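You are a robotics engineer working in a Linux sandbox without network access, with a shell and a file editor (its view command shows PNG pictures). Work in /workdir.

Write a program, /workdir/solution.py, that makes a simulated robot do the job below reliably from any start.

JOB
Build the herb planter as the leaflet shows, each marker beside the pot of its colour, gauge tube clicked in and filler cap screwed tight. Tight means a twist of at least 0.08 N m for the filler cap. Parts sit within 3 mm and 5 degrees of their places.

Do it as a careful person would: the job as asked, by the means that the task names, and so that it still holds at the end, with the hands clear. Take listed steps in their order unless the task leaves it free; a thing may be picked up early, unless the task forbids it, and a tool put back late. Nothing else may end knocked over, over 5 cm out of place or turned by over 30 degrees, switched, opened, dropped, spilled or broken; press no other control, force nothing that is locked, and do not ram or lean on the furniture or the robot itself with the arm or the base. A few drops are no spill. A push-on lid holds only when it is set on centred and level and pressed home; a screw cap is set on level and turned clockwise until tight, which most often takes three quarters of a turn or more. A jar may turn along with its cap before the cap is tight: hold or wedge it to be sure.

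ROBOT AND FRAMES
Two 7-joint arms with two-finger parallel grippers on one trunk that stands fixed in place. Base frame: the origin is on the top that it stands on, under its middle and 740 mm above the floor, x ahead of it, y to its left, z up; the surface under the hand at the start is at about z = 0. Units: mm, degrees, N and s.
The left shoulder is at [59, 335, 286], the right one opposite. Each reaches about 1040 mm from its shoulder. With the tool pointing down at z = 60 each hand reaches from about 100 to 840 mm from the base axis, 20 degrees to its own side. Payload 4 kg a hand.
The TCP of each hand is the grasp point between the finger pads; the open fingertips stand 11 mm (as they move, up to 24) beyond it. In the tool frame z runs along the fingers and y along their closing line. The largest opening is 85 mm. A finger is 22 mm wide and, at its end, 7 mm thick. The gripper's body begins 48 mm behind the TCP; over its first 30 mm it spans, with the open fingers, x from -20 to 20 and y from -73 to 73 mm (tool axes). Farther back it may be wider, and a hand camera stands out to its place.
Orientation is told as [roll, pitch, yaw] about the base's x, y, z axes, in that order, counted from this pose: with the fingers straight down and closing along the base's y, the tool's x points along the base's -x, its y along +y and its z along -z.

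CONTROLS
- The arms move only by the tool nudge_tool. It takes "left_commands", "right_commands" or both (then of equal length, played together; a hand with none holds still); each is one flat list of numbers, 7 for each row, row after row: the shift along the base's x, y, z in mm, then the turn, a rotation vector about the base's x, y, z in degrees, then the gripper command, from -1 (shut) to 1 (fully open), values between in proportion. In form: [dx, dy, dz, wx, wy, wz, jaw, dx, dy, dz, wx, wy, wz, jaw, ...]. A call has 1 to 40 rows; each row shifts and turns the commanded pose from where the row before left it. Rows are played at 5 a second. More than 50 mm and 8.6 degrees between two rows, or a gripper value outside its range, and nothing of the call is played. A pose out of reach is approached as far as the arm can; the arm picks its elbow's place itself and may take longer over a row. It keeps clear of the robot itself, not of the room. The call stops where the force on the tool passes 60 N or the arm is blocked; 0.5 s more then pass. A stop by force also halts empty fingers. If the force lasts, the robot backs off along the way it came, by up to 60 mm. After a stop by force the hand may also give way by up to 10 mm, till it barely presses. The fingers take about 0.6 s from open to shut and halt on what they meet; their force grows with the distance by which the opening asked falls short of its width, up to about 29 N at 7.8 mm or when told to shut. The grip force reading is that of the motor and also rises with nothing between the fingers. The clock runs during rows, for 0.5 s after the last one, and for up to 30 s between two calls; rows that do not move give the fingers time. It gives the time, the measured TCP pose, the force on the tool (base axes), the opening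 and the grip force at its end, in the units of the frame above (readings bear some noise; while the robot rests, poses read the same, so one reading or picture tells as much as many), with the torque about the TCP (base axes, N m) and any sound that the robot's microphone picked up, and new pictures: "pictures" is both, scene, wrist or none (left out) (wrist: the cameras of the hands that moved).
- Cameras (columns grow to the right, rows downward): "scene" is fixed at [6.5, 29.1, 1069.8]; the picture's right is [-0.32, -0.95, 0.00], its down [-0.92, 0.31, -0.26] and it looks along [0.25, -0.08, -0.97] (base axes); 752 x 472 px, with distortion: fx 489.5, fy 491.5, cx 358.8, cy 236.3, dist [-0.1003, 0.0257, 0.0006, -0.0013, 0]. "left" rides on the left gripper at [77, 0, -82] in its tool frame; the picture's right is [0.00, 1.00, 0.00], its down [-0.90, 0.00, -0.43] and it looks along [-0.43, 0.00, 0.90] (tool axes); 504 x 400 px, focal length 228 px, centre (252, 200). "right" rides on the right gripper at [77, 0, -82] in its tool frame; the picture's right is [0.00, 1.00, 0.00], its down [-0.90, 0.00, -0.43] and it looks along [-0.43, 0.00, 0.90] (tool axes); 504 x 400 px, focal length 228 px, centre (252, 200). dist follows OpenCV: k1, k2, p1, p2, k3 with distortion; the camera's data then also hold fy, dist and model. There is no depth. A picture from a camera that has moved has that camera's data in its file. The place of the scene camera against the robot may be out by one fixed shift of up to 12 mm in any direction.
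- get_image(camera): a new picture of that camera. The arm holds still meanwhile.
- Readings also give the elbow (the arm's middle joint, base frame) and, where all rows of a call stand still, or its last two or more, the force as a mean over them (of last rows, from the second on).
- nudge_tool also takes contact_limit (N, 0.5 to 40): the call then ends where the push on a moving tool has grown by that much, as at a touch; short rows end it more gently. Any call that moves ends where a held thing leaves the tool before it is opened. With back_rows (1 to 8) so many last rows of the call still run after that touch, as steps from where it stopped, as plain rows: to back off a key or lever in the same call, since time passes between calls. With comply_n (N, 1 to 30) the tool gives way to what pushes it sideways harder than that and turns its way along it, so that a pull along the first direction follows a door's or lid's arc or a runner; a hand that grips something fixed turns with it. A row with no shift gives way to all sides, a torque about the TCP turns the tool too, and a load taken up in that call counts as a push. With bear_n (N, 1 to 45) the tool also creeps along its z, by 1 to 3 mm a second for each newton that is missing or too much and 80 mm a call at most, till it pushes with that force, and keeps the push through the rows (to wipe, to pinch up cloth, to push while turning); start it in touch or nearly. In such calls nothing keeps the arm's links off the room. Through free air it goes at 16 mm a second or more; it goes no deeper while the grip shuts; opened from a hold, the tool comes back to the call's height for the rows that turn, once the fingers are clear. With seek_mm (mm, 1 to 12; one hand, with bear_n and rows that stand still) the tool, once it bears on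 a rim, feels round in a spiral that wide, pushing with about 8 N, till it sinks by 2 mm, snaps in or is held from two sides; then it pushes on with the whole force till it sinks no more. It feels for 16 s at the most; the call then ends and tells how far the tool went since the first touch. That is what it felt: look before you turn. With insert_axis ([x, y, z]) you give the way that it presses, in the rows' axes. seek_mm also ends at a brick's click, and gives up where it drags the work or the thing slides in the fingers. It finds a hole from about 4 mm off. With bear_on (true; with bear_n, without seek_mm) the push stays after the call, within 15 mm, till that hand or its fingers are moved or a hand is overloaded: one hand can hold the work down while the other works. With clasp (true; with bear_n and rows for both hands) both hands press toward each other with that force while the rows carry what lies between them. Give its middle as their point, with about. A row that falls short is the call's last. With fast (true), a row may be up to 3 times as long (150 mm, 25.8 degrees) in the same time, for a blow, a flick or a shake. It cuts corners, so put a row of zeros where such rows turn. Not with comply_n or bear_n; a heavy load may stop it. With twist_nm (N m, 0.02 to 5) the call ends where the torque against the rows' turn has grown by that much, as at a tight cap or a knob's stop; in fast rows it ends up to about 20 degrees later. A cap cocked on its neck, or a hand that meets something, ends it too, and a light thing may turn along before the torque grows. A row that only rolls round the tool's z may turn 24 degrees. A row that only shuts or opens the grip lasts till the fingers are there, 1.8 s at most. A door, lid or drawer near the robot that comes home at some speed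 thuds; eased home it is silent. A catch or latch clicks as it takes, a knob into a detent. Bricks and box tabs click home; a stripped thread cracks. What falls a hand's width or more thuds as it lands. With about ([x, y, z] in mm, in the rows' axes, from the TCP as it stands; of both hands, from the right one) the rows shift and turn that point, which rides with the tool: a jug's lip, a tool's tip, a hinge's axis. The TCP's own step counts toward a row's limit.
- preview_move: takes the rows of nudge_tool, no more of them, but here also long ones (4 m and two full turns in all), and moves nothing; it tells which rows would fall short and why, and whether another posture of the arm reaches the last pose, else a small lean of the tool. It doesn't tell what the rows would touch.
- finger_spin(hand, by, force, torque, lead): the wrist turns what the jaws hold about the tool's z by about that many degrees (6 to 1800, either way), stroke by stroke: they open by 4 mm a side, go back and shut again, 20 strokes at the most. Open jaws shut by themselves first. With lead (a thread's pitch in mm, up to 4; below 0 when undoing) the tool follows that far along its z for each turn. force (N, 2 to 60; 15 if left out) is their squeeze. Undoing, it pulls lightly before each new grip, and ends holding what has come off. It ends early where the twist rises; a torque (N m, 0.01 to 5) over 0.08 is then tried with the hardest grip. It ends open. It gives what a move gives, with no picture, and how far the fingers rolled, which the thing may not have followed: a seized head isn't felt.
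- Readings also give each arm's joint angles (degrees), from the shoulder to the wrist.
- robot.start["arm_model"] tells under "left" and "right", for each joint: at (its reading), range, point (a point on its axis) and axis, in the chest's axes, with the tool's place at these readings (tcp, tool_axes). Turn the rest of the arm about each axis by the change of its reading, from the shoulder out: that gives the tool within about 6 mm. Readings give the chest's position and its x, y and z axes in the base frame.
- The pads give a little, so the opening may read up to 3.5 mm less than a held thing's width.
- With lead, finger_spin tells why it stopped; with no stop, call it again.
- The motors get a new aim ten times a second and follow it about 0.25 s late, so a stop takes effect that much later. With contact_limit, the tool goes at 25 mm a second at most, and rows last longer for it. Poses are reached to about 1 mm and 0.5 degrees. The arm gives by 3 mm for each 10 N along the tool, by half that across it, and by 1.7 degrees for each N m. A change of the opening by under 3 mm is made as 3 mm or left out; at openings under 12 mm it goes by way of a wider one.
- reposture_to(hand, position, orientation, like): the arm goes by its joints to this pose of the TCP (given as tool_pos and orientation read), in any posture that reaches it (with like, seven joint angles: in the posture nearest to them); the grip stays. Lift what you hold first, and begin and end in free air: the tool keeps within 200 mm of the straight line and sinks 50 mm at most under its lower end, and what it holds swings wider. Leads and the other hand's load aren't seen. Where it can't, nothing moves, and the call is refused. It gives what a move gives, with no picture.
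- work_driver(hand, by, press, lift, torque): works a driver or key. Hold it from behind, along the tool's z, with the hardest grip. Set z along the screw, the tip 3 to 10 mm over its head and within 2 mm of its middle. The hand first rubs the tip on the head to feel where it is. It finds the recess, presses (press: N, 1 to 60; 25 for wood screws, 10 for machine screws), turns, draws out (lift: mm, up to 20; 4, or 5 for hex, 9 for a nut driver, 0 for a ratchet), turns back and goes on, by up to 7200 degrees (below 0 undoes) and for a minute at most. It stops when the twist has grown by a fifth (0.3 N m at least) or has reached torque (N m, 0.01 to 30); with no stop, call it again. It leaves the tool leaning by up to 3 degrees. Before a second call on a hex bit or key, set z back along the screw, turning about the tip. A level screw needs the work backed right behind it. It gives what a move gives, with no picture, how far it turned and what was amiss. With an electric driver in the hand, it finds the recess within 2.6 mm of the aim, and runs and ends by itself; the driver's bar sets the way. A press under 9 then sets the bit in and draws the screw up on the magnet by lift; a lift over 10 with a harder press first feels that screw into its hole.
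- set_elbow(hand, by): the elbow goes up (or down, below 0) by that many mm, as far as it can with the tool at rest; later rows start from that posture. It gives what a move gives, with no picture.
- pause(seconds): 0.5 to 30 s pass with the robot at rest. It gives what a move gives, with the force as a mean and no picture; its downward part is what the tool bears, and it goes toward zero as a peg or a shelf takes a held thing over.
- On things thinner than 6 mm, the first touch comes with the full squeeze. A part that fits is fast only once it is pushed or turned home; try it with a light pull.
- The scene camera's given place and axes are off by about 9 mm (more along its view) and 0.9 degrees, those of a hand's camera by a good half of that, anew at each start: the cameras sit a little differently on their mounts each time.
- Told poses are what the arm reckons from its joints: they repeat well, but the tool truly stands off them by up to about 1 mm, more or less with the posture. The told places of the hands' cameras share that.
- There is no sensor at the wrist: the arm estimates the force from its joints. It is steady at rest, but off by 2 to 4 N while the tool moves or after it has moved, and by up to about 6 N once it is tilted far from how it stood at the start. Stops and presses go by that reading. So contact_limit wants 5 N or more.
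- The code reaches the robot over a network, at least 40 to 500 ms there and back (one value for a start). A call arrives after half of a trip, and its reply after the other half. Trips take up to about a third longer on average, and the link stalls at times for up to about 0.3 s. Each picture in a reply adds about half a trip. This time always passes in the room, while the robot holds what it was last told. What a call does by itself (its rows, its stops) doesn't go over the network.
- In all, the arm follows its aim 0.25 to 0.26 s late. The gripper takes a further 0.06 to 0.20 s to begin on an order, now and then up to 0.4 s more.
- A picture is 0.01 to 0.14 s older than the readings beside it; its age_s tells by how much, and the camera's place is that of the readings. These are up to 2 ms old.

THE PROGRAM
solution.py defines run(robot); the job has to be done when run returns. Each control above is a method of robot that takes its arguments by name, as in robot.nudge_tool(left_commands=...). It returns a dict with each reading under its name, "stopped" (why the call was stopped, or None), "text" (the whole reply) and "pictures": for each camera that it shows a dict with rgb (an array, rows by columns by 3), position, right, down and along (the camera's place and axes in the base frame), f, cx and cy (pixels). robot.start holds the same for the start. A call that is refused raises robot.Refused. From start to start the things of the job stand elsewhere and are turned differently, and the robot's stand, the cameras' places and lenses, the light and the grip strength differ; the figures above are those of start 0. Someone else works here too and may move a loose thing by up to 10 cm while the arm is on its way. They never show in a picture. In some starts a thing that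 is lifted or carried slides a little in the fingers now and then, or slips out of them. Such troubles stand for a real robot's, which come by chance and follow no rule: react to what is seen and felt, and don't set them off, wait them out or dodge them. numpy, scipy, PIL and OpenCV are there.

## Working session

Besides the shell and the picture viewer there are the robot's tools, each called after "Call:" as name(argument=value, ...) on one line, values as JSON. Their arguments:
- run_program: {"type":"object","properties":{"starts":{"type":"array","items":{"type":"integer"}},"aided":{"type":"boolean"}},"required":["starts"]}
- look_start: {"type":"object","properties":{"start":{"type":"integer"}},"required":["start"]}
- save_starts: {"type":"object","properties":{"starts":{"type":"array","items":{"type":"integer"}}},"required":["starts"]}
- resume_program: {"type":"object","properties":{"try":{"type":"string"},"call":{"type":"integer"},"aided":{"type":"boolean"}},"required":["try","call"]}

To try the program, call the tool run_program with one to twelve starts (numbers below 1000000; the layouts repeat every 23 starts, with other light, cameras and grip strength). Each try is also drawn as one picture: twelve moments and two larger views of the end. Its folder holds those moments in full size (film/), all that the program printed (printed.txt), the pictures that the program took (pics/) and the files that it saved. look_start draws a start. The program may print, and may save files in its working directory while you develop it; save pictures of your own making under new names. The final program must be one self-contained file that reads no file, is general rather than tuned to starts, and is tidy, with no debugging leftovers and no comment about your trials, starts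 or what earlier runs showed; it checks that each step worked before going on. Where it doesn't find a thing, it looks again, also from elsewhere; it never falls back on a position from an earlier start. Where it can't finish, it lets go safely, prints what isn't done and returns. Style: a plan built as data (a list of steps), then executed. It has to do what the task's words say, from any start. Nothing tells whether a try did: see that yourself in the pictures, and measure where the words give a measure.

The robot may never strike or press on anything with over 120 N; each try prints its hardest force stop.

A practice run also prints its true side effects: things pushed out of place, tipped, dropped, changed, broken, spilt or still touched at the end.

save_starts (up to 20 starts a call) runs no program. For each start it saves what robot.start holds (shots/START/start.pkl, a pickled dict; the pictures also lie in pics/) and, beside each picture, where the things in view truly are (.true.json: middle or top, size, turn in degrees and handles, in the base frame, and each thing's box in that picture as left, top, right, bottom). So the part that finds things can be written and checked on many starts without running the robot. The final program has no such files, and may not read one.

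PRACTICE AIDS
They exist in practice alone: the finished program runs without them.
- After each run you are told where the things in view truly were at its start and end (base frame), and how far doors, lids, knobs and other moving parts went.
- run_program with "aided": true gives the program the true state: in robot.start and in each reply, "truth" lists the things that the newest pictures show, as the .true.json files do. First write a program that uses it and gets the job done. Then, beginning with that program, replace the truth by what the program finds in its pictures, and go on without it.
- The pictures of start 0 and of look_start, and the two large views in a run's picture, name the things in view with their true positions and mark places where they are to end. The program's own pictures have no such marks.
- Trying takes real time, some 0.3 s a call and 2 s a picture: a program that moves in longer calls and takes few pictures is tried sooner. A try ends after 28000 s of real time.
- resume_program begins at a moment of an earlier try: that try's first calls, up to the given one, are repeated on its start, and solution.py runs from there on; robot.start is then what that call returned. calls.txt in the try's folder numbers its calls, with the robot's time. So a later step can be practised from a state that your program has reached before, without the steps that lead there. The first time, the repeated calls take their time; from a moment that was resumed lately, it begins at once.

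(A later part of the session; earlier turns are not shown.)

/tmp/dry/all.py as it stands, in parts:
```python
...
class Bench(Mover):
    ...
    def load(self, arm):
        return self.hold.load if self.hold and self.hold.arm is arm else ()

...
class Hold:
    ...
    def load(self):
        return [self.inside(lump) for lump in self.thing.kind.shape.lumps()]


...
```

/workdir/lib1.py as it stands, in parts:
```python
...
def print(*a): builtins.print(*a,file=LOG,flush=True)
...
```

```bash
cd /workdir && cat src/65_grasp.py src/80_plan.py src/90_run.py src/dbg.py src/x_run.py mk.sh
```

```text
# ---------------------------------------------------------------- choosing how to hold things

FINGER_HALF, PAD_DEPTH = 11.0, 8.0
CLEARANCES = ((12, 0), (8, 0.2), (6, 0.5), (4, 1.2), (2, 3), (0, 6))    # room beside the fingers in mm, and its cost
WIDE, NARROW = 20.0, 9.0                                        # by how much the fingers open round a part
STEEPEST_LEAN = 50.0


@dataclass
class Hold:
    arm: Arm
    thing: Thing
    inside: Pose                # the thing's pose in the tool's frame
    width: float
    opening: float
    seen: Pose = None           # that pose as the hand's camera makes it out
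    level: bool = True          # whether the thing stood upright when it was taken
    troubles: int = 0

    @property
    def narrowest(self):
        """The least opening that the fingers read while they have the thing."""
        return max(self.width - 4, 1.5)

    def tool_for(self, pose):
        """The tool's pose that gives the thing this one; over a lying thing the fingertips keep off the table."""
        tool = pose @ self.inside.inv()
        lowest = min(tool(hand_points(round(self.width + gap)))[:, 2].min() for gap in (0, NARROW))
        return tool.raised(max(0, 1.2 - lowest) * (pose.tilt > 30))

    @property
    def load(self):
        return [self.inside(lump) for lump in self.thing.kind.shape.lumps()]


def spins(kind, pose):
    """The poses in which a part looks as it does in this one."""
    return [pose @ upright(0, 0, 0, yaw) for yaw in np.arange(0, 360, kind.period or 15)]


def rests(kind, spot, lying):
    """Poses in which a part may stand or lie on a spot."""
    tilt, height = kind.lying[0] if lying else (0, kind.core)
    turns = [turn([0, 0, yaw]) @ turn([tilt, 0, 0]) for yaw in range(0, 360 if lying else max(int(kind.period), 1), 30)]
    return [Pose(R, spot + UP * height - R @ kind.pivot) for R in turns]


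def standing_grasps(kind, pose):
    for grip in kind.grips:
        for lean, offset in itertools.product(grip.leans, grip.offsets):
            R = tool_pose((0, 0, 0), 0, lean).R
            pad = vec(offset, 0, grip.at + FINGER_HALF * abs(R[0, 2]) - PAD_DEPTH * R[2, 2])
            local = Pose(R, pad - R[:, 2] * (fingertip(grip.width) - PAD_DEPTH))
            tools = [pose @ upright(0, 0, 0, grip.yaw + yaw) @ local for yaw in range(0, 360, 180 if kind.period else 15)]
            for alike in [[tool] for tool in tools] if kind.period else [tools]:
                yield alike, grip.width, grip.cost + abs(lean) / 20 + abs(offset) / 20


def lying_grasps(kind, pose):
    floor = pose(kind.hull)[:, 2].min()
    for grip, side, lean in itertools.product(kind.lying_grips, (1, -1), range(-40, 61, 10)):
        if grip.yaw == 0 or abs(pose.R[2, 0]) < 0.12:
            R = tool_pose((0, 0, 0), heading(side * pose.R[:, 2]), side * lean).R
            tips = pose(UP * grip.at) + R[:, 2] * PAD_DEPTH
            tips[2] = max(tips[2], floor * (floor > 3) + 1.5 + FINGER_HALF * abs(R[2, 0]))
            yield [Pose(R, tips - R[:, 2] * fingertip(grip.width))], grip.width, grip.cost + (lean / 90) ** 2


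def grasps(kind, pose):
    """Tool poses that take a part as it rests, in groups that hold it alike, each with its width and its cost."""
    return (standing_grasps if pose.tilt < 30 else lying_grasps)(kind, pose)


def overhead(tool, points):
    """The tool raised so far that these points of it are above any loose part."""
    return tool.raised(max(80, TALLEST_PART + 25 - tool(points)[:, 2].min()))


class Planner(Bench):
    """Finds the arm and the grasp that suit both ends of a part's way."""

    def rate(self, arm, tool, width, opening, relief):
        """The cost of holding the tool at this pose and of coming down to it; inf if that cannot be done."""
        joints, strain = arm.inverse(tool)
        if strain > 1:
            return np.inf
        hand = np.vstack([hand_points(round(width)), hand_points(round(opening))])
        above = overhead(tool, hand)
        joints_above, strain_above = arm.inverse(above)
        leeway = min(self.leeway(arm, joints, relief), self.leeway(arm, joints_above, relief))
        if strain_above > 1.15 or leeway < 2 or relief.headroom(above(hand), 14).min() < -10:
            return np.inf
        fingers, body = tool(hand[hand[:, 2] > -35]), tool(hand[hand[:, 2] <= -35])
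        for margin, cost in CLEARANCES:
            if relief.headroom(fingers, margin).min() > 0.5 and relief.headroom(body, margin + 6).min() > 6:
                cost += 2 * sum(arm is other and likeness(tool, pose) > 2.97 and np.linalg.norm(tool.p - pose.p) < 15
                                for other, pose in self.failures)
                return cost + 2 * strain + max(0, 2.5 - leeway / 16) + np.abs(joints - arm.joints).max() / 600
        return np.inf

    def best_goal(self, hold, goals, relief, dislike=lambda tool: 0):
        """The cost of the easiest goal to set a held part down at, and its number."""
        tools = [hold.tool_for(goal) for goal in goals]
        lean = (180 - tools[0].tilt) / STEEPEST_LEAN
        if lean > 1:
            return np.inf, 0
        costs = [self.rate(hold.arm, tool, hold.width, hold.width + NARROW, relief) + dislike(tool) for tool in tools]
        return min(costs) + lean ** 2, int(np.argmin(costs))

    def holds(self, thing, pose, relief):
        """The ways to pick a thing up from a pose, each with its cost, the best first."""
        found = []
        for arm, (tools, width, cost) in itertools.product(self.arms, grasps(thing.kind, pose)):
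            cost += 0.3 * (np.abs(arm.joints - PARKED).max() < 8)
            options = [(self.rate(arm, tool, width, width + gap, relief) + 0.4 * (gap == NARROW), width + gap, tool)
                       for tool in tools for gap in (WIDE, NARROW)]
            extra, opening, tool = min(options, key=lambda option: option[0])
            if extra < np.inf:
                found.append((cost + extra, Hold(arm, thing, tool.inv() @ pose, width, opening, level=pose.tilt < 30)))
        return sorted(found, key=lambda entry: entry[0])

    def choose(self, holds, goals, relief):
        """The best of the holds for taking its thing to one of the goals, with its cost."""
        best = np.inf, None
        for cost, hold in holds:
            if cost < best[0]:
                best = min(best, (cost + self.best_goal(hold, goals, relief)[0], hold), key=lambda entry: entry[0])
        return best

    def free_spots(self, relief, near):
        """Spots on the table with room all round, the roomiest and nearest first."""
        spots = self.table(grid(-240, 240, -480, 480, 30))
        room = sum(relief.headroom(spots, margin) > -1 for margin in (56, 76, 96))
        chosen = []
        for i in np.argsort(np.linalg.norm((spots - near)[:, :2], axis=1) - 250 * room):
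            if room[i] and all(np.linalg.norm(spots[i] - other) > 70 for other in chosen):
                chosen.append(spots[i])
        return chosen[:12]

    def stopover(self, thing, holds, goals, relief):
        """A hold and a pose on the table from which the thing goes on more easily: standing if it can, else lying."""
        kind, best = thing.kind, (np.inf, None, None)
        for lying in (False, True)[:1 + (thing.pose.tilt > 30)]:
            for spot in self.free_spots(relief, thing.pose.p):
                for rest in rests(kind, spot, lying):
                    cost, hold = self.choose(holds, [rest] if lying else spins(kind, rest), relief)
                    if cost < best[0]:
                        onward = self.holds(thing, rest, relief)
                        further = self.choose(onward, goals, relief)[0]
                        if lying and further == np.inf:
                            further = 3 + self.choose(onward, spins(kind, upright(*spot)), relief)[0]
                        best = min(best, (cost + further, hold, rest), key=lambda entry: entry[0])
                if best[0] < holds[0][0] + 2:
                    break
            if best[1]:
                log("   stopover cost %.2f" % best[0], best[2].p, "yaw %.0f tilt %.0f" % (best[2].yaw, best[2].tilt))  #dbg
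                return best[1:]
        raise Trouble(f"no grasp takes the {thing} to its place")

    def route(self, thing, goals):
        """How to hold a thing, and where to set it down first if no hold takes it to one of the goals."""
        relief = self.relief(thing)
        holds = self.holds(thing, thing.pose, relief)
        if not holds:
            raise Lost(thing, thing.pose.p)
        cost, hold = self.choose(holds, goals, relief)
        log("   direct cost %.2f" % cost)  #dbg
        return (hold, None) if hold else self.stopover(thing, holds, goals, relief)

    def vantage(self, arm, tool, spot, relief, load=()):
        """A pose turned as tool from which the camera sees spot past the fingers, from a little aside."""
        above = overhead(tool, np.vstack([hand_points(round(arm.width)), *load]))
        for ray in ((0, 0, 1), (-0.3, 0, 1), (-0.3, 0.35, 1), (-0.3, -0.35, 1), (-0.5, 0.5, 1), (-0.5, -0.5, 1), (-0.45, 0, 1)):
            sight = tool.R @ unit(vec(*ray))
            for distance in range(130, 300, 15) if 15 < angle_between(sight, -UP) < 57 else ():
                pose = Pose(tool.R, spot - distance * sight - tool.R @ arm.mount.p)
                joints, strain = arm.inverse(pose)
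                onward = [joints, arm.inverse(Pose(tool.R, (*tool.p[:2], max(pose.p[2], above.p[2]))))[0]]
                if (strain < 1.1 and self.leeway(arm, joints, relief) > 25 and self.is_free(arm, joints, relief, load)
                        and self.way_is_free(arm, onward, relief, load)):
                    return pose
        return above


# ---------------------------------------------------------------- the job

@dataclass
class Step:
    part: Thing
    host: Thing
    seat: Pose                  # where the part ends, in the host's frame
    slack: float = 3.0          # how far above its seat the part may come to rest when it is lowered
    finish: str = ""
    placed: bool = False

    @property
    def goal(self):
        return self.host.pose @ self.seat


def make_plan():
    """The leaflet's steps in their order, in stages, and all the things on the table, the easiest to see first."""
    tank, deck = Thing(TANK, "pale"), Thing(DECK, "pale")
    inside = [Step(Thing(WICK, "felt"), tank, upright(*at, TANK_FLOOR), 8) for at in POT_HOLES.values()]
    inside += [Step(Thing(FLOAT, "red"), tank, upright(*GAUGE_HOLE, TANK_FLOOR), 8)]
    cover = [Step(deck, tank, upright(0, 0, TANK_RIM - DECK_LIP))]
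    on_top = [Step(Thing(CAP, "blue"), deck, upright(*FILLER_NECK, DECK_TOP), 8, "screw"),
              Step(Thing(TUBE, "pale"), deck, upright(*GAUGE_HOLE, DECK_TOP - 6.5), 5, "click")]
    on_top += [Step(Thing(POT, colour), deck, upright(*at, DECK_TOP - 27.8), 6) for colour, at in POT_HOLES.items()]
    on_top += [Step(Thing(DOME, "pale"), deck, upright(*at, DECK_TOP + 12), 3.5) for at in POT_HOLES.values()]
    on_top += [Step(Thing(MARKER, colour), deck, upright(*at, DECK_TOP - 15), 6) for colour, at in MARKER_HOLES.items()]
    things = [tank, Thing(FLOAT_RACK, "wood"), Thing(MARKER_RACK, "wood")] + [step.part for step in inside + cover + on_top]
    order = [TANK, DECK, FLOAT_RACK, MARKER_RACK, POT, CAP, FLOAT, DOME, TUBE, MARKER, WICK]
    return [inside, cover, on_top], sorted(things, key=lambda thing: order.index(thing.kind))


def run(robot):
    stages, things = make_plan()
    builder = Builder(robot, things)
    try:
        builder.survey()
        for steps in stages:
            for step in steps:
                builder.carry_out(step)
            if len(steps) > 1:
                builder.inspect(steps)
    except (Trouble, robot.Refused) as trouble:
        print(f"Giving up: {trouble}.")
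    try:
        if builder.table:
            builder.leave()
    except (Trouble, robot.Refused) as trouble:
        print(f"The hands could not be parked: {trouble}.")
    undone = [str(step.part) for steps in stages for step in steps if not step.part.built]
    print(f"Not done: {', '.join(undone)}." if undone else "The planter is built.")


import builtins, json, time, traceback, pickle
LOG = open('log.txt', 'w')
np.set_printoptions(precision=1, suppress=True, linewidth=200, legacy='1.25')
def log(*a): builtins.print(*a, file=LOG, flush=True)
META = open('meta.jsonl', 'w')
def mark(arm, label):
    p = arm.picture()
    META.write(json.dumps(dict(label=label, hand=arm.name, pos=[float(x) for x in p['position']], width=arm.width, t=arm.reply['t'], seat=seat(arm).tolist())) + '\n'); META.flush()
def seat(arm):
    d = MOUNT.inv() @ arm.mount; return np.r_[d.p, rotvec_of(d.R)]
def six(a, b):
    """pose b in the frame of a"""
    d = a.inv() @ b; return np.r_[d.p, rotvec_of(d.R)]
SNAPS = [0]
T0, WATCHDOG = time.time(), 3000
def snap(label, views, items, k=2, blockers=()):
    for v in views:
        im = np.clip(255 * (v.rgb / 255.) ** .7, 0, 255).astype(np.uint8)
        im = cv2.resize(im, None, fx=k, fy=k, interpolation=cv2.INTER_CUBIC)
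        for i, (shape, pose) in enumerate(items):
            P, n = seen_outline(shape, pose, v, blockers); P = P[P[:, 2] > 20]; P = P[v.is_clear(P)]
            for p in v.pixels(P):
                cv2.circle(im, tuple(np.int32(((p + .5) * k - .5) * 8)), 3 * k, (255, 0, 0) if i == 0 else (0, 255, 255), -1, cv2.LINE_AA, 3)
        SNAPS[0] += 1
        cv2.imwrite('ov%03d_%s.jpg' % (SNAPS[0], label.replace(' ', '')), im[:, :, ::-1], [1, 88])
class Counted:
    """counts calls and keeps the truths that were told"""
    def __init__(s, robot): s.r = robot; s.n = 0; s.start = robot.start; s.Refused = robot.Refused; s.t = robot.start['t']; s.truth = []; s.sounds = []
    def __getattr__(s, name):
        f = getattr(s.r, name)
        def call(**k):
            s.n += 1
            if s.n > 1100 or time.time() - T0 > WATCHDOG: log('WATCHDOG', s.n, time.time() - T0); raise SystemExit
            r = f(**k); s.t = r.get('t', s.t)
            if r.get('truth'): s.truth = r['truth']
            odd = [l for l in r.get('text', '').split('\n') if not l.startswith(('left_', 'right_', 'chest', 't:', 'truth', 'right joints', 'left joints', 'taken', 'head pan')) and l.strip()]
            if odd: log('      [%d %s t=%.0f] %s' % (s.n, name, s.t, ' | '.join(odd).replace("the force on the tool changed by as much as was asked; the commanded pose now lies on the row's line, as far along as the tool got", 'TOUCH')[:230]))
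            return r
        return call
def told_truth(robot, near, frame=Pose()):
    for t in robot.truth:
        if np.hypot(*(vec(*t['centre'])[:2] - near[:2])) < 25: log('      truth', t['name'], frame.inv()(t['centre']), round(wrap(t['yaw'] - frame.yaw)), t.get('tilt'))


def state_of(b):
    return dict(table=(b.table.R, b.table.p), leaflet=(b.leaflet.R, b.leaflet.p), n=b.robot.n,
                arms=[(a.mount.R, a.mount.p, a.tint, a.opening) for a in b.arms],
                things=[(None if t.place is None else (t.place.R, t.place.p), b.things.index(t.host) if t.host else None, t.built) for t in b.things])
def restore(b, s):
    b.table, b.leaflet = Pose(*s['table']), Pose(*s['leaflet']); b.robot.n = s['n']
    for a, (R, p, tint, op) in zip(b.arms, s['arms']): a.mount, a.tint, a.calibrated, a.opening = Pose(R, p), tint, True, op
    for t, (pl, host, built) in zip(b.things, s['things']):
        t.place, t.host, t.built = None if pl is None else Pose(*pl), None if host is None else b.things[host], built
    tank, deck = b.things[:2]
    if deck.built and tank.host is None: tank.host, tank.place = deck, upright(0, 0, TANK_RIM - DECK_LIP).inv()
ATTEMPTS = 4
def run(robot):
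    import signal
    try: signal.alarm(WATCHDOG + 120)
    except Exception: pass
    robot = Counted(robot)
    stages, things = make_plan(); steps = sum(stages, [])
    b = Builder(robot, things)
    if RESUME: restore(b, pickle.load(open('/workdir/runs/%s/state%02d.pkl' % RESUME, 'rb')))
    else: b.survey()
    for i, step in enumerate(steps):
        if step.part.built: step.placed = True; continue
        pickle.dump(state_of(b), open('state%02d.pkl' % i, 'wb'))
        if LAST < 0: log('SURVEYED', robot.n, robot.t, 'cpu %.0f real %.0f' % (time.process_time(), time.time() - T0)); return
        log('STEP', i, step.part, 'call', robot.n, 't %.0f cpu %.0f real %.0f' % (robot.t, time.process_time(), time.time() - T0))
        try:
            b.carry_out(step, ATTEMPTS)
            if i in (4, 19): log('INSPECT'); b.inspect([s for s in stages[2 * (i > 4)] if s.part.built])
        except Trouble as e:
            log('GIVEN UP', e)
            if step.part.kind is DECK: return
            try:
                if b.hold: b.put_away()
            except Trouble as e: log('STUCK', e); return
        if i == LAST: break
    b.leave()
    log('END', robot.n, robot.t)
#!/bin/sh
# ./mk.sh [extra files]: development build;  ./mk.sh final: clean build
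cd /workdir
if [ "$1" = final ]; then
  cat src/[1-9]*.py | python3 -c "
import sys,re
for l in sys.stdin:
    m=re.match(r'(\s*).*#dbg(?::(.*))?$',l)
    if not m: sys.stdout.write(l)
    elif m.group(2): sys.stdout.write(m.group(1)+m.group(2)+'\n')
" > solution.py
else cat src/[1-9]*.py src/dbg.py "$@" > solution.py; fi
python3 -m py_compile solution.py
```

```bash
cd /workdir && cat src/70_job.py
```

```text
# ---------------------------------------------------------------- handling

TOUCH = 6.0
LEAD, PRESS, TIGHT = 3.0, 4.0, 0.22     # the cap's thread in mm a turn, mm of push on it, and the twist to reach in N m
PECKS = [vec(np.cos(a), np.sin(a), 0) * r for r, count in ((0, 1), (1.2, 6), (2.3, 8), (3.5, 12))
         for a in sorted(np.arange(count) * 2 * np.pi / count, key=lambda a: abs(np.sin(a)))]


class Builder(Planner):
    """Picks parts up and builds them in."""

    def assembly(self, thing):
        """The shape of a thing with all that is built into it, and the other things, which may hide it."""
        parts, shape = [part for part in self.parts_of(thing) if part.kind is not TANK], Shape()
        for part in [thing, *parts]:
            shape.join(part.kind.shape, part.place.p * (part is not thing))
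        return shape, self.shapes(thing, *parts)

    def refit(self, thing, views):
        """Fit a thing to the pictures; gives the share of its edges that the newest of them shows."""
        kind, (shape, others) = thing.kind, self.assembly(thing)
        spread = (3, 3, 1.5, kind.askew, kind.askew, 3 if kind.period or thing.pose.tilt > 30 else 0)
        was = thing.place  #dbg
        thing.place = refine(shape, thing.pose, views, spread, blockers=others, pivot=kind.pivot)[0]
        log("    refit", thing, len(views), "share %.2f" % edge_share(shape, thing.pose, views[-1:], others), "moved", six(was, thing.place), "z %.1f" % thing.place.p[2])  #dbg
        snap("refit_%s" % thing, views[-1:], [(shape, thing.place)], blockers=others)  #dbg
        return edge_share(shape, thing.pose, views[-1:], others)

    def look_at(self, arm, tool, spot):
        """A view of spot with the hand turned as tool."""
        relief = self.skyline()
        self.travel(arm, self.vantage(arm, tool, spot, relief, self.load(arm)), relief, self.load(arm))
        mark(arm, "vantage")  #dbg
        return self.look(arm)

    def approach(self, hold):
        """Look at a thing from aside and from just above; gives the rise from which the fingers can go down round it."""
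        arm, thing, kind = hold.arm, hold.thing, hold.thing.kind
        self.take_turn(arm)
        planned = thing.pose
        views = [self.look_at(arm, hold.tool_for(planned), planned(kind.pivot))]
        if self.refit(thing, views) < kind.sure + 0.1:
            self.ghosts.append((kind, planned(kind.pivot)))
            raise Lost(thing, planned(kind.pivot))
        if thing.colour in POT_HOLES: log("    colours", ["%s %.2f" % (c, judge(kind, c, thing.pose, views, self.shapes(thing))) for c in POT_HOLES])  #dbg
        thing.place = max(spins(kind, thing.pose), key=lambda pose: likeness(pose, planned))
        if np.linalg.norm(thing.pose(kind.pivot) - planned(kind.pivot)) > 8 or likeness(thing.pose, planned) < 2.97:
            raise Trouble(f"the {thing} is not where it was")

        arm.opening = hold.opening
        top = thing.pose(kind.hull)[:, 2].max()
        rise = top + 8 - hold.tool_for(thing.pose)(hand_points(round(hold.width)))[:, 2].min()
        self.travel(arm, hold.tool_for(thing.pose).raised(rise), self.skyline())
        mark(arm, "over")  #dbg
        views.append(self.look(arm))
        if self.refit(thing, views) < 0.25:
            raise Lost(thing, planned(kind.pivot))
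        told_truth(self.robot, thing.pose(kind.pivot), thing.pose)  #dbg
        return rise

    def grasp(self, hold):
        arm, thing = hold.arm, hold.thing
        self.attempt = arm, hold.tool_for(thing.pose)
        rise = self.approach(hold)
        tool = hold.tool_for(thing.pose)
        arm.move(tool.raised(rise), step=5)
        left = arm.feel(tool, 10)
        if left > 3:
            raise Trouble(f"the fingers met something beside the {thing}")
        arm.opening = 0.0
        arm.play([], hold=4, picture=True)
        mark(arm, "shut")  #dbg
        log("    shut on %.1f" % arm.width, arm.read("grip_force"), "left %.1f" % left, six(tool, arm.told()))  #dbg
        if not hold.narrowest < arm.width < hold.width + 2.5:
            width = arm.width
            arm.grip(hold.opening)
            raise Trouble(f"the fingers shut to {width:.0f} mm on the {thing}")
        view = self.look(arm)
        hold.inside = hold.inside.shifted(((view.tool.inv() @ thing.pose).p - hold.inside.p) * (1, 0, 1))   # the pads centre it
        hold.seen = self.fit_in_hand(hold, hold.inside, view, (3, 2, 1.5, 1.5), self.shapes(thing))[0]
        self.hold, thing.place = hold, None
        free = refine(thing.kind.shape, view.tool @ hold.inside, [view], (0.01, 2, 0, 0, 0, 0), (3, 2, 1.5, 1.5), self.shapes(thing), view.tool.R)  #dbg
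        log("    in hand support %.2f" % free[1], "y %.1f" % ((view.tool.inv() @ free[0]).p - hold.inside.p)[1], six(hold.inside, hold.seen))  #dbg
        snap("shut_%s" % thing, [view], [(thing.kind.shape, view.tool @ hold.inside)])  #dbg

    @staticmethod
    def fit_in_hand(hold, inside, view, radii, blockers=()):
        """The pose in the tool's frame that the picture shows of a held part, free to slide down between the pads."""
        kind, pose = hold.thing.kind, view.tool @ inside
        if hold.level and kind is not DECK:
            pose, support = refine(kind.shape, pose, [view], (0, 0, 5, 0, 0, 0), radii, blockers, pose.R)
        else:
            pad = inside.inv()(vec(0, 0, fingertip(hold.width) - PAD_DEPTH))
            pose, support = refine(kind.shape, pose, [view], (2, 0.3, 4, 0, 5, 0), radii, blockers, view.tool.R, pad)
        return view.tool.inv() @ pose, support

    def watch_hold(self, view):
        """See whether the held part has slid; gives the view without it."""
        hold = self.hold
        shape = hold.thing.kind.shape
        before = refine(shape, view.tool @ hold.seen, [view], (0,) * 6, (1.5,))[1]
        seen, support = self.fit_in_hand(hold, hold.seen, view, (8, 6, 4, 3, 2, 1.5))
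        slid = seen @ hold.seen.inv() @ hold.inside
        log("    held %.2f / %.2f" % (before, support), "width", hold.arm.width, six(hold.inside, slid))  #dbg
        shift = (hold.inside.inv() @ slid).p
        if support > before + 0.12 and np.linalg.norm(shift) > 1 and not (hold.level and shift[2] > 0):
            log("    SLID")  #dbg
            snap("slid_%s" % hold.thing, [view], [(shape, view.tool @ seen), (shape, view.tool @ hold.seen)])  #dbg
            hold.inside, hold.seen = slid, seen
        return view.without([(shape, view.tool @ hold.inside)])

    def aim_for(self, goals, relief, dislike=lambda tool: 0):
        """Which of the goals suits the arm, and how far over it the held part is clear of all else."""
        hold = self.hold
        cost, which = self.best_goal(hold, goals, relief, dislike)
        if cost == np.inf:
            hold.troubles += 1
            raise Trouble(f"the {hold.thing} cannot be set down as it is held")
        tool = hold.tool_for(goals[which])
        self.attempt = hold.arm, tool
        rise = 7 - min(0, relief.headroom(tool(np.vstack(hold.load)), 4).min())
        log("    goal cost %.2f rise %.0f" % (cost, rise), hold.arm.inverse(tool)[0])  #dbg
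        return which, rise

    def hover(self, step):
        """Bring the held part just over its seat; gives the seat, turned as suits the arm, and the rise above it."""
        hold, host = self.hold, step.host
        arm = hold.arm
        self.take_turn(arm)
        seats = spins(hold.thing.kind, step.seat)
        dislike = (lambda tool: -arm.inverse(tool)[0][6] / 100) if step.finish == "screw" else (lambda tool: 0)
        which, rise = self.aim_for([host.pose @ seat for seat in seats], self.relief(), dislike)
        seat, views = seats[which], []
        if hold.thing.kind is not DECK:
            views.append(self.watch_hold(self.look_at(arm, hold.tool_for(host.pose @ seat), (host.pose @ seat).p + UP * rise)))
            if self.refit(host, views) < 0.42:
                raise Lost(host, host.pose.p)
            log("    empty", self.is_seated(step, views))  #dbg
        self.travel(arm, hold.tool_for(host.pose @ seat).raised(rise), self.skyline(), hold.load)
        mark(arm, "hover")  #dbg
        views.append(self.watch_hold(self.look(arm)))
        if hold.thing.kind is not DECK and self.refit(host, views) < 0.3:
            raise Lost(host, host.pose.p)
        return seat, rise

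    def insert(self, step):
        """Lower the held part into its seat; where it meets a rim, try again a little aside."""
        hold = self.hold
        arm = hold.arm
        seat, rise = self.hover(step)
        tool = hold.tool_for(step.host.pose @ seat)
        axes = turn([0, 0, heading(tool.R[:, 1]) - 90])
        log("    foot seen off by", axes.T @ ((tool @ self.fit_in_hand(hold, hold.seen, self.look(arm), (4, 3, 2, 1.5, 1.5))[0]).p - (tool @ hold.inside).p))  #dbg
        for shift in PECKS:
            target = tool.shifted(axes @ shift)
            arm.move(Pose(arm.aim.R, (*arm.aim.p[:2], target.p[2] + rise)), target.raised(rise), step=5)
            left = arm.feel(target.raised(-6), TOUCH) - 6
            log("    lowered", shift, "left %.1f" % left, "off", axes.T @ (arm.told().p - target.p), "F", arm.read("ft_force"))  #dbg
            if arm.width < hold.narrowest:
                raise Trouble(f"the {hold.thing} has left the fingers")
            if left < -5:
                break
            if left < step.slack:
                return
            rise = min(rise, left + 4)
        raise Lost(step.host, step.host.pose.p)

    def click(self):
        """Press the held part down, harder and harder, until it is heard to snap in."""
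        arm = self.hold.arm
        start = arm.told().p[2]  #dbg
        slack = arm.read("ft_force")[2]
        for _ in range(9):
            if "snap" in str(arm.reply.get("heard")) or arm.read("ft_force")[2] > slack + 34:
                break
            arm.play(arm.path([arm.aim.raised(-4)], 2), hold=2)
            log("    pressed by %.1f" % (start - arm.told().p[2]), arm.read("ft_force"), arm.reply.get("heard"))  #dbg
        heard = "snap" in str(arm.reply.get("heard"))
        arm.relax()
        if not heard:
            raise Trouble(f"the {self.hold.thing} has not clicked in")

    def room_to_roll(self, way, relief):
        """By how many degrees the hand can roll about the upright, clockwise (way -1) or back (way 1)."""
        hold = self.hold
        for angle in range(0, 250, 10):
            tool = hold.arm.aim.spun(way * (angle + 10)).raised(25)
            if way * hold.arm.inverse(tool)[0][6] > 125 or self.rate(hold.arm, tool, hold.width, hold.width + 12, relief) > 5.5:
                break
        return angle

    def twist(self, angle, **options):
        """Roll clockwise, pressing lightly and following the thread; gives the reason if it was stopped."""
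        arm = self.hold.arm
        start = arm.aim.raised(arm.told().p[2] - arm.aim.p[2] - PRESS)
        turns = np.linspace(0, angle, int(np.ceil(angle / 4)) + 1)
        stopped = arm.play([start.spun(-a).raised(-a * LEAD / 360) for a in turns], hold=2, **options)
        log("    twist %.0f" % angle, "z %.1f" % arm.told().p[2], arm.joints, "T %.2f" % arm.read("ft_torque")[2], arm.read("ft_force"), "STOP" * bool(stopped))  #dbg
        return stopped

    def unhand(self):
        """Open the fingers round the cap; gives the twist that they held against it."""
        arm = self.hold.arm
        held = arm.read("ft_torque")[2]
        arm.relax()
        arm.grip(self.hold.width + 12)
        log("    unhand %.2f" % (held - arm.read("ft_torque")[2]), "z %.1f" % arm.told().p[2])  #dbg
        return held - arm.read("ft_torque")[2]

    def screw(self):
        """Turn the held cap clockwise, stroke by stroke, until it withstands a good twist."""
        arm, relief = self.hold.arm, self.relief()
        slack = arm.read("ft_torque")[2]
        for _ in range(32):
            room = self.room_to_roll(-1, relief)
            if room < 20:
                self.unhand()
                back = self.room_to_roll(1, relief)
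                if back < 30:
                    raise Trouble(f"the hand has no room to turn the {self.hold.thing}")
                arm.move(arm.aim.spun(back / 2), arm.aim.spun(back))
            elif self.twist(min(room, 60), twist_nm=0.2) or arm.read("ft_torque")[2] > slack + TIGHT:
                self.twist(4)
                if self.unhand() > TIGHT:
                    return
            else:
                continue
            slack = arm.read("ft_torque")[2]
            arm.grip(0)
        raise Trouble(f"the {self.hold.thing} does not come tight")

    def release(self):
        """Let go and rise; gives a view of the part that was held."""
        hold = self.hold
        arm = hold.arm
        hold.thing.place, self.hold = arm.told() @ hold.inside, None
        arm.grip(hold.width + NARROW)
        log("    open T %.2f" % arm.read("ft_torque")[2])  #dbg
        arm.move(arm.aim.raised(16), arm.aim.raised(50), step=12, picture=True)
        mark(arm, "after")  #dbg
        return self.look(arm)

    def set_down(self, rest):
        """Set the held part down on the table."""
        hold = self.hold
        arm, thing = hold.arm, hold.thing
        self.take_turn(arm)
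        goals = [rest] if rest.tilt > 30 else spins(thing.kind, rest)
        which, rise = self.aim_for(goals, self.relief())
        self.travel(arm, hold.tool_for(goals[which]).raised(rise + 10), self.skyline(), hold.load)
        self.watch_hold(self.look(arm))
        left = arm.feel(hold.tool_for(goals[which]).raised(-6), TOUCH) - 6
        log("    set down, left %.1f" % left)  #dbg
        if left > 5:
            raise Trouble(f"something is in the way of the {thing}")
        view = self.release()
        thing.place = rest
        snap("aside_%s" % thing, [view], [(thing.kind.shape, rest)])  #dbg

    def put_away(self):
        """Set the held part down on a free spot, upright if it can be."""
        hold, relief = self.hold, self.relief()
        kind = hold.thing.kind
        for lying, spot in itertools.product((False, True)[:1 + bool(kind.lying)], self.free_spots(relief, hold.arm.aim.p)):
            for rest in rests(kind, spot, lying):
                if self.best_goal(hold, [rest] if lying else spins(kind, rest), relief)[0] < 2:
                    return self.set_down(rest)
        raise Trouble(f"there is no room to set the {hold.thing} down")

    def fetch(self, step):
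        """Take a step's part in a hold that suits its seat, by way of the table where that is needed."""
        thing = step.part
        for _ in range(3):
            hold, rest = self.route(thing, spins(thing.kind, step.host.pose @ step.seat))
            log("  ", hold.arm.name, "at", thing.pose.p, "lean %.0f" % (180 - hold.tool_for(thing.pose).tilt), "opening", hold.opening, hold.arm.inverse(hold.tool_for(thing.pose))[0])  #dbg
            self.grasp(hold)
            hold.arm.move(hold.arm.aim.raised(24), step=8)
            if rest is None:
                return
            self.set_down(rest)
        raise Trouble(f"no grasp takes the {thing} to its place")

    def look_over(self, host):
        """Views of the tank or the deck from all round, to which it is fitted anew."""
        views = self.circle_round(self.arm_for(host.pose.p), host.pose)
        if not views or self.refit(host, views) < 0.3:
            raise Lost(host, host.pose.p)
        return views

    def is_seated(self, step, views):
        """Whether the pictures show a step's part where it belongs."""
        kind, others, goal = step.part.kind, self.shapes(step.part), step.goal
        pose = refine(kind.shape, goal, views, (2,) * 6, blockers=others, pivot=kind.pivot)[0]
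        log("    check", step.part, len(views), "share %.2f judge %.2f" % (edge_share(kind.shape, pose, views, others), judge(kind, step.part.colour, pose, views, others)), six(goal, pose))  #dbg
        return (edge_share(kind.shape, pose, views, others) > 0.33 and likeness(pose, goal) > 2.992
                and np.linalg.norm(pose(kind.pivot) - goal(kind.pivot)) < 3)

    def confirm(self, step, views):
        """Make sure that a part is in its seat; one that turns up elsewhere has to be built in again."""
        thing, host = step.part, step.host
        if not (views and self.is_seated(step, views) or self.is_seated(step, self.look_over(host))):
            thing.host, thing.place, thing.built = None, step.goal, False
            if self.hunt(thing, step.goal.p, fallen=True) and np.linalg.norm(thing.pose.p - step.goal.p) > 4:
                step.placed = False
                raise Trouble(f"the {thing} is not in its seat")
            print(f"The {thing} was felt to go in, but the pictures do not bear that out.")
            log("  UNCONFIRMED", thing)  #dbg
        told_truth(self.robot, step.goal.p, host.pose)  #dbg
        snap("after_%s" % thing, views, [(thing.kind.shape, step.goal)], blockers=self.shapes(thing))  #dbg
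        if thing.kind is DECK:
            thing.place, host.host, host.place = step.goal, thing, step.seat.inv()
        else:
            thing.host, thing.place = host, step.seat
        thing.built = True

    def build_in(self, step):
        """Go on with a step from wherever it stands."""
        thing, views = step.part, []
        if not step.placed:
            if self.hold is None:
                self.fetch(step)
            self.insert(step)
            step.placed = True
        elif step.finish and not thing.built:
            holds = self.holds(thing, thing.pose, self.relief(thing))
            if not holds:
                raise Trouble(f"the {thing} cannot be reached in its place")
            self.grasp(holds[0][1])
        if self.hold:
            try:
                if step.finish:
                    getattr(self, step.finish)()
            finally:
                views.append(self.release())
                thing.place = step.goal
            if step.finish == "screw":
                self.settle(step.host, step.goal.p, views[0])
        self.confirm(step, views)

    def settle(self, host, centre, view):
        """Find the host again, which may have turned along about this centre."""
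        turned = [nudged(host.pose, vec(0, 0, 0, 0, 0, -angle), host.pose.inv()(centre), np.eye(3)) for angle in range(0, 70, 2)]
        fits = [refine(host.kind.shape, pose, [view], (3, 3, 0, 0, 0, 2), (8, 5, 3, 2), self.shapes(*self.things)) for pose in turned]
        log("    settled", six(host.pose, max(fits, key=lambda fit: fit[1])[0]), "%.2f" % max(f[1] for f in fits))  #dbg
        host.place = max(fits, key=lambda fit: fit[1])[0]

    def recover(self, step, trouble):
        """Get back to a known state after a trouble."""
        hold, thing = self.hold, step.part
        if hold and hold.arm.grip(0) < hold.narrowest:
            self.hold, self.fell_at = None, hold.arm.told().p
            log("  DROPPED at", self.fell_at)  #dbg
            if np.linalg.norm((self.fell_at - step.goal.p)[:2]) < 50 and self.is_seated(step, self.look_over(step.host)):
                thing.place, step.placed = step.goal, True
            return
        if not isinstance(trouble, Lost):
            self.failures += [self.attempt] * bool(self.attempt)
        elif trouble.thing is thing and step.placed:
            self.look_over(step.host)
            thing.place = step.goal
        else:
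            self.hunt(trouble.thing, trouble.around, trouble.thing is thing and self.fell_at is not None)
        if hold:
            hold.troubles += 1
            if hold.troubles > 1:
                self.put_away()

    def carry_out(self, step, attempts=10):
        """Do a step, mending what goes wrong on the way."""
        thing, trouble, self.fell_at = step.part, None, None
        for _ in range(attempts):
            try:
                if trouble:
                    self.recover(step, trouble)
                if self.hold is None and thing.place is None:
                    self.hunt(thing, self.table.p if self.fell_at is None else self.fell_at, self.fell_at is not None)
                    if thing.place is None:
                        raise Trouble(f"the {thing} is nowhere to be seen")
                return self.build_in(step)
            except (Trouble, self.robot.Refused) as new:
                log("  TROUBLE", new)  #dbg
                trouble = new
        raise Trouble(str(trouble))

    def inspect(self, steps):
        """Look over what these steps have built, and go back to any part that is not seen in its seat."""
        try:
            views = self.look_over(steps[0].host)
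        except Trouble:
            views = []
        for step in steps:
            if not (views and self.is_seated(step, views)):
                self.carry_out(step)

    def leave(self):
        """Set down what is still held and take the hands away."""
        if self.hold:
            try:
                self.put_away()
            except Trouble:
                if self.hold:
                    self.hold.arm.feel(self.hold.arm.aim.raised(-self.hold.arm.aim.p[2]), TOUCH)
                    self.release()
        for arm in self.arms:
            self.take_turn(arm)
```

```bash
cd /workdir && cat live.py runs_io.py summ.py ov.py dry.py | head -190; ls runs | tail -30; python3 - <<'E'
import pickle,glob
for f in sorted(glob.glob('/workdir/runs/*/state00.pkl')):
    s=pickle.load(open(f,'rb')); print(f.split('/')[-2], s['table'][1].round())
E
```

```text
"""offline views of a run with its calibrated cameras"""
from off import *
import pickle
def load_state(run,n=0):
    s=pickle.load(open(f'/workdir/runs/{run}/state{n:02d}.pkl','rb')); steps,things=make_plan(); steps=sum(steps,[]); arms={}
    for name,(R,p,tint,op) in zip(('right','left'),s['arms']):
        a=arms[name]=FakeArm(name); a.mount,a.tint,a.calibrated=Pose(R,p),tint,True
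    for t,(pl,host,built) in zip(things,s['things']):
        t.place,t.host,t.built=None if pl is None else Pose(*pl),None if host is None else things[host],built
    return arms,steps,things,s
def labelled(run,*labels):
    out=[]
    for p in pics(run):
        if p['label'] and (not labels or p['label'] in labels) and not (out and out[-1]['position']==p['position'] and out[-1]['hand']==p['hand']): out.append(p)
    return out
import json,glob,os,numpy as np
from tools import rd
def pics(run,cam=None):
    """pictures of a run in order, with meta label"""
    d=f'/workdir/runs/{run}'
    meta=[json.loads(l) for l in open(d+'/meta.jsonl')] if os.path.exists(d+'/meta.jsonl') else []
    out=[]
    for f in sorted(glob.glob(d+'/pics/*.json'),key=lambda f:(int(os.path.basename(f).split('_')[0]),f)):
        if 'true' in f or 'scene' in f: continue
        p=json.load(open(f)); p['name']=os.path.basename(f)[:-5]; p['hand']=p['name'].split('_')[1]
        if cam and p['hand']!=cam: continue
        p['file']=f[:-5]+'.png'
        m=[m for m in meta if m['hand']==p['hand'] and np.abs(np.array(m['pos'])-p['position']).max()<0.06]
        p['label']=m[0]['label'] if m else None; p['meta']=m[0] if m else None
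        out.append(p)
    return out
def loadpic(p):
    p['rgb']=rd(p['file']); return p
"""python3 summ.py RUN...: one line per step"""
import sys,re,glob
for run in sys.argv[1:]:
  for d in sorted(glob.glob('/workdir/runs/%s*'%run)):
    T=open(d+'/log.txt').read(); print('==',d.split('/')[-1],T.strip().split('\n')[-1][:70])
    for blk in T.split('\nSTEP ')[1:]:
        blk,_,ins=blk.partition('\nINSPECT')
        L=blk.split('\n'); g=lambda k:[l for l in L if l.strip().startswith(k)]
        f=lambda k,rx,n=6:'/'.join(re.search(rx,l).group(1).replace('0.','.') for l in g(k)[:n])
        chk=g('check'); 
        print(' ',L[0].split(' call')[0][:10].ljust(10),''.join(l.strip()[0].upper()+re.search(r'lean (\d+)',l).group(1) for l in g('left at')+g('right at'))[:12].ljust(3),f('refit',r'share (\S+)'),'L',f('lowered',r'left (\S+)',3),'x%d'%len(g('lowered')) if len(g('lowered'))>1 else '',
              'chk','/'.join(re.search(r'share (\S+)',l).group(1)[1:] for l in chk[:5]),'T%d'%len(g('TROUBLE')) if g('TROUBLE') else '','SLID'*len(g('SLID')),'DROP'*len(g('DROPPED')),'UNCONF'*len(g('UNCONF')),'GIVEN'*len(g('GIVEN')))
        if ins: print('    inspect',' '.join(x[1:] for x in re.findall(r'check .* share (\S+)',ins)),'T%d'%ins.count('TROUBLE'),'UNCONF'*ins.count('UNCONF'))
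import sys,glob
from tools import *
run=sys.argv[1]; fs=[]
for a in sys.argv[2:]:
    if a.startswith('-'): continue
    fs+=sorted(glob.glob(f'runs/{run}/ov{int(a):03d}*' if a.isdigit() else f'runs/{run}/ov*{a}*'))
ims=[rd(f) for f in fs]
def centre(im,sz):
    m=(im[...,0]>200)&(im[...,1]<70)&(im[...,2]<70); ys,xs=np.nonzero(m)
    c=(np.median(xs),np.median(ys)) if len(xs) else (im.shape[1]/2,im.shape[0]/2)
    return cv2.getRectSubPix(im,(sz,sz),c)
crop=[int(a[2:]) for a in sys.argv if a.startswith('-c')]; cols=[int(a[2:]) for a in sys.argv if a.startswith('-n')]; sc=[float(a[2:]) for a in sys.argv if a.startswith('-s')]
if crop: ims=[centre(i,crop[0]) for i in ims]
else: ims=[i[:int(i.shape[0]*.85)] for i in ims]
if sc: ims=[cv2.resize(i,None,fx=sc[0],fy=sc[0],interpolation=cv2.INTER_AREA if sc[0]<1 else cv2.INTER_CUBIC) for i in ims]
ims=[cv2.putText(i.copy(),f.split('/')[-1][2:-4],(3,12),0,.42,(255,255,0),1) for i,f in zip(ims,fs)]
save('a',tile(ims,cols[0] if cols else 3))
"""kinematic dry run: python3 dry.py RUN STATE  (no pictures; vision is taken as right)"""
import sys,os,pickle,time,glob,subprocess
os.makedirs('/tmp/dry',exist_ok=True); os.chdir('/tmp/dry')
src=''.join(open(f).read() for f in sorted(glob.glob('/workdir/src/[1-9]*.py'))+['/workdir/src/dbg.py','/workdir/src/x_run.py'])
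open('/tmp/dry/all.py','w').write(src)
exec(compile(src,'/tmp/dry/all.py','exec'))
snap=mark=told_truth=lambda *a,**k:None
class Fake:
    class Refused(Exception): pass
    def __init__(s):
        s.start={'t':0.}; s.t=0.; s.pose={}; s.w={'left':85.,'right':85.}; s.b=None; s.spun=0; s.worst=0
        s.kin={}
        for h in ('left','right'):
            a=object.__new__(Arm); a.side=1 if h=='left' else -1; a.shoulder=vec(60,330*a.side,285.7); a.signs=vec(-a.side,1,-a.side,1,-a.side,1,-a.side)
            s.kin[h]=a; s.pose[h]=a.forward(PARKED)[2]
        s.start=s.reply()
    def reply(s,stopped=None):
        r={'t':s.t,'stopped':stopped,'text':'left_ click','pictures':{},'heard':'snap'*int(s.t%3<1)}
        for h,p in s.pose.items():
            q,st=s.kin[h].inverse(p); s.worst=max(s.worst,st)
            r.update({h+'_tool_pos':p.p.copy(),h+'_orientation':Rotation.from_matrix(p.R@TOOL_DOWN).as_euler('xyz',degrees=True),h+'_gripper_width':s.w[h],h+'_grip_force':29,h+'_joint angles':q*s.kin[h].signs,h+'_ft_force':np.zeros(3),h+'_ft_torque':vec(0,0,0.5*(s.spun>=540 and s.w[h]<45))})
        return r
    def nudge_tool(s,left_commands=None,right_commands=None,**k):
        h='left' if left_commands else 'right'; rows=np.reshape(left_commands or right_commands,(-1,7)); assert 1<=len(rows)<=40
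        stopped=None
        for r in rows:
            assert np.linalg.norm(r[:3])<=50 and np.linalg.norm(r[3:6])<=8.6 and abs(r[6])<=1,r
            if 'twist_nm' in k:
                s.spun-=r[5]
                if s.spun>540: stopped='torque'; break
            if 'contact_limit' in k and s.floor is not None and s.pose[h].p[2]+r[2]<s.floor: s.pose[h]=Pose(s.pose[h].R,(*s.pose[h].p[:2],s.floor)); stopped='touch'; break
            s.pose[h]=Pose(turn(r[3:6])@s.pose[h].R,s.pose[h].p+r[:3]); s.t+=.2
        s.w[h]=max((rows[-1][6]+1)*42.5,s.width if rows[-1][6]<-.99 else 0); s.t+=.9
        return s.reply(stopped)
    def reposture_to(s,hand,position,orientation,like):
        q0=s.kin[hand].inverse(s.pose[hand])[0]
        s.pose[hand]=Pose(Rotation.from_euler('xyz',orientation,degrees=True).as_matrix()@TOOL_DOWN,position)
        s.t+=1.5+np.abs(s.kin[hand].inverse(s.pose[hand])[0]-q0).max()/19
        return s.reply()
    def pause(s,seconds): s.t+=seconds; return s.reply()
class FV:
    def __init__(s,arm): s.arm=arm; s.tool=arm.told()
    def without(s,*a): return s
    def shows(s,p): return np.ones(np.shape(p)[:-1],bool)
refine=lambda shape,pose,*a,**k:(pose,.7)
edge_share=judge=lambda *a,**k:.7
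Bench.look=lambda self,arm:FV(arm)
Bench.gather=lambda self,*a,**k:[]
_pick=Builder.grasp
def pick(self,hold): self.robot.r.width=hold.width; self.robot.r.floor=None; return _pick(self,hold)
Builder.grasp=pick
_feel=Arm.feel
def feel(self,target,force,step=3.): self.robot.r.floor=target.p[2]+6 if force==TOUCH else None; return _feel(self,target,force,step)
Arm.feel=feel
if __name__=='__main__':
  for arg in sys.argv[1:]:
    run_,_,n=arg.partition(':'); RESUME,LAST=(run_,int(n or 0)),99
    LOG=open('/tmp/dry/%s.txt'%run_,'w'); f=Fake(); t0=time.time(); run(f)
    L=open('/tmp/dry/%s.txt'%run_).read().split('\n')
    cost=[l.split()[-1][:3] for l in L if 'direct cost' in l]
    print(run_,'%.0fs'%(time.time()-t0),'sim %.0f'%f.t,'strain %.1f'%f.worst,L[-2][:60],' '.join(cost))
    for i,l in enumerate(L):
        if 'TROUBLE' in l or 'stand aside' in l: print('    ',[x for x in L[:i] if x.startswith('STEP')][-1].split('call')[0],l.strip())
012_start17
012_start4
013_start0
014_start0
015_start1
015_start10
015_start11
015_start2
015_start3
015_start4
015_start5
015_start6
015_start7
015_start8
015_start9
016_start2
017_start0
017_start1
017_start2
017_start4
017_start5
017_start7
018_start0
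019_start12
019_start13
019_start14
019_start15
019_start16
019_start18
019_start19
013_start0 [ 337. -190.    0.]
014_start0 [ 338. -190.    0.]
015_start1 [ 341. -190.    0.]
015_start10 [342. -85.  -0.]
015_start11 [ 335. -187.   -0.]
015_start2 [ 336. -204.    0.]
015_start3 [ 334. -140.   -0.]
015_start4 [ 334. -187.    0.]
015_start5 [ 342. -139.    0.]
015_start6 [ 328. -184.   -0.]
015_start7 [ 337. -184.   -0.]
015_start8 [ 328. -184.   -0.]
015_start9 [ 328. -184.   -0.]
017_start0 [ 338. -190.    0.]
017_start1 [ 341. -190.    0.]
017_start2 [ 336. -188.    0.]
017_start4 [ 334. -187.    0.]
017_start5 [ 331. -139.    0.]
017_start7 [ 340. -185.   -0.]
019_start12 [ 328. -184.    0.]
019_start13 [ 334. -186.   -0.]
019_start14 [ 335. -186.    0.]
019_start15 [ 335. -192.    0.]
019_start16 [ 343. -195.    0.]
019_start18 [ 334. -186.   -0.]
019_start19 [ 328. -189.   -0.]
```

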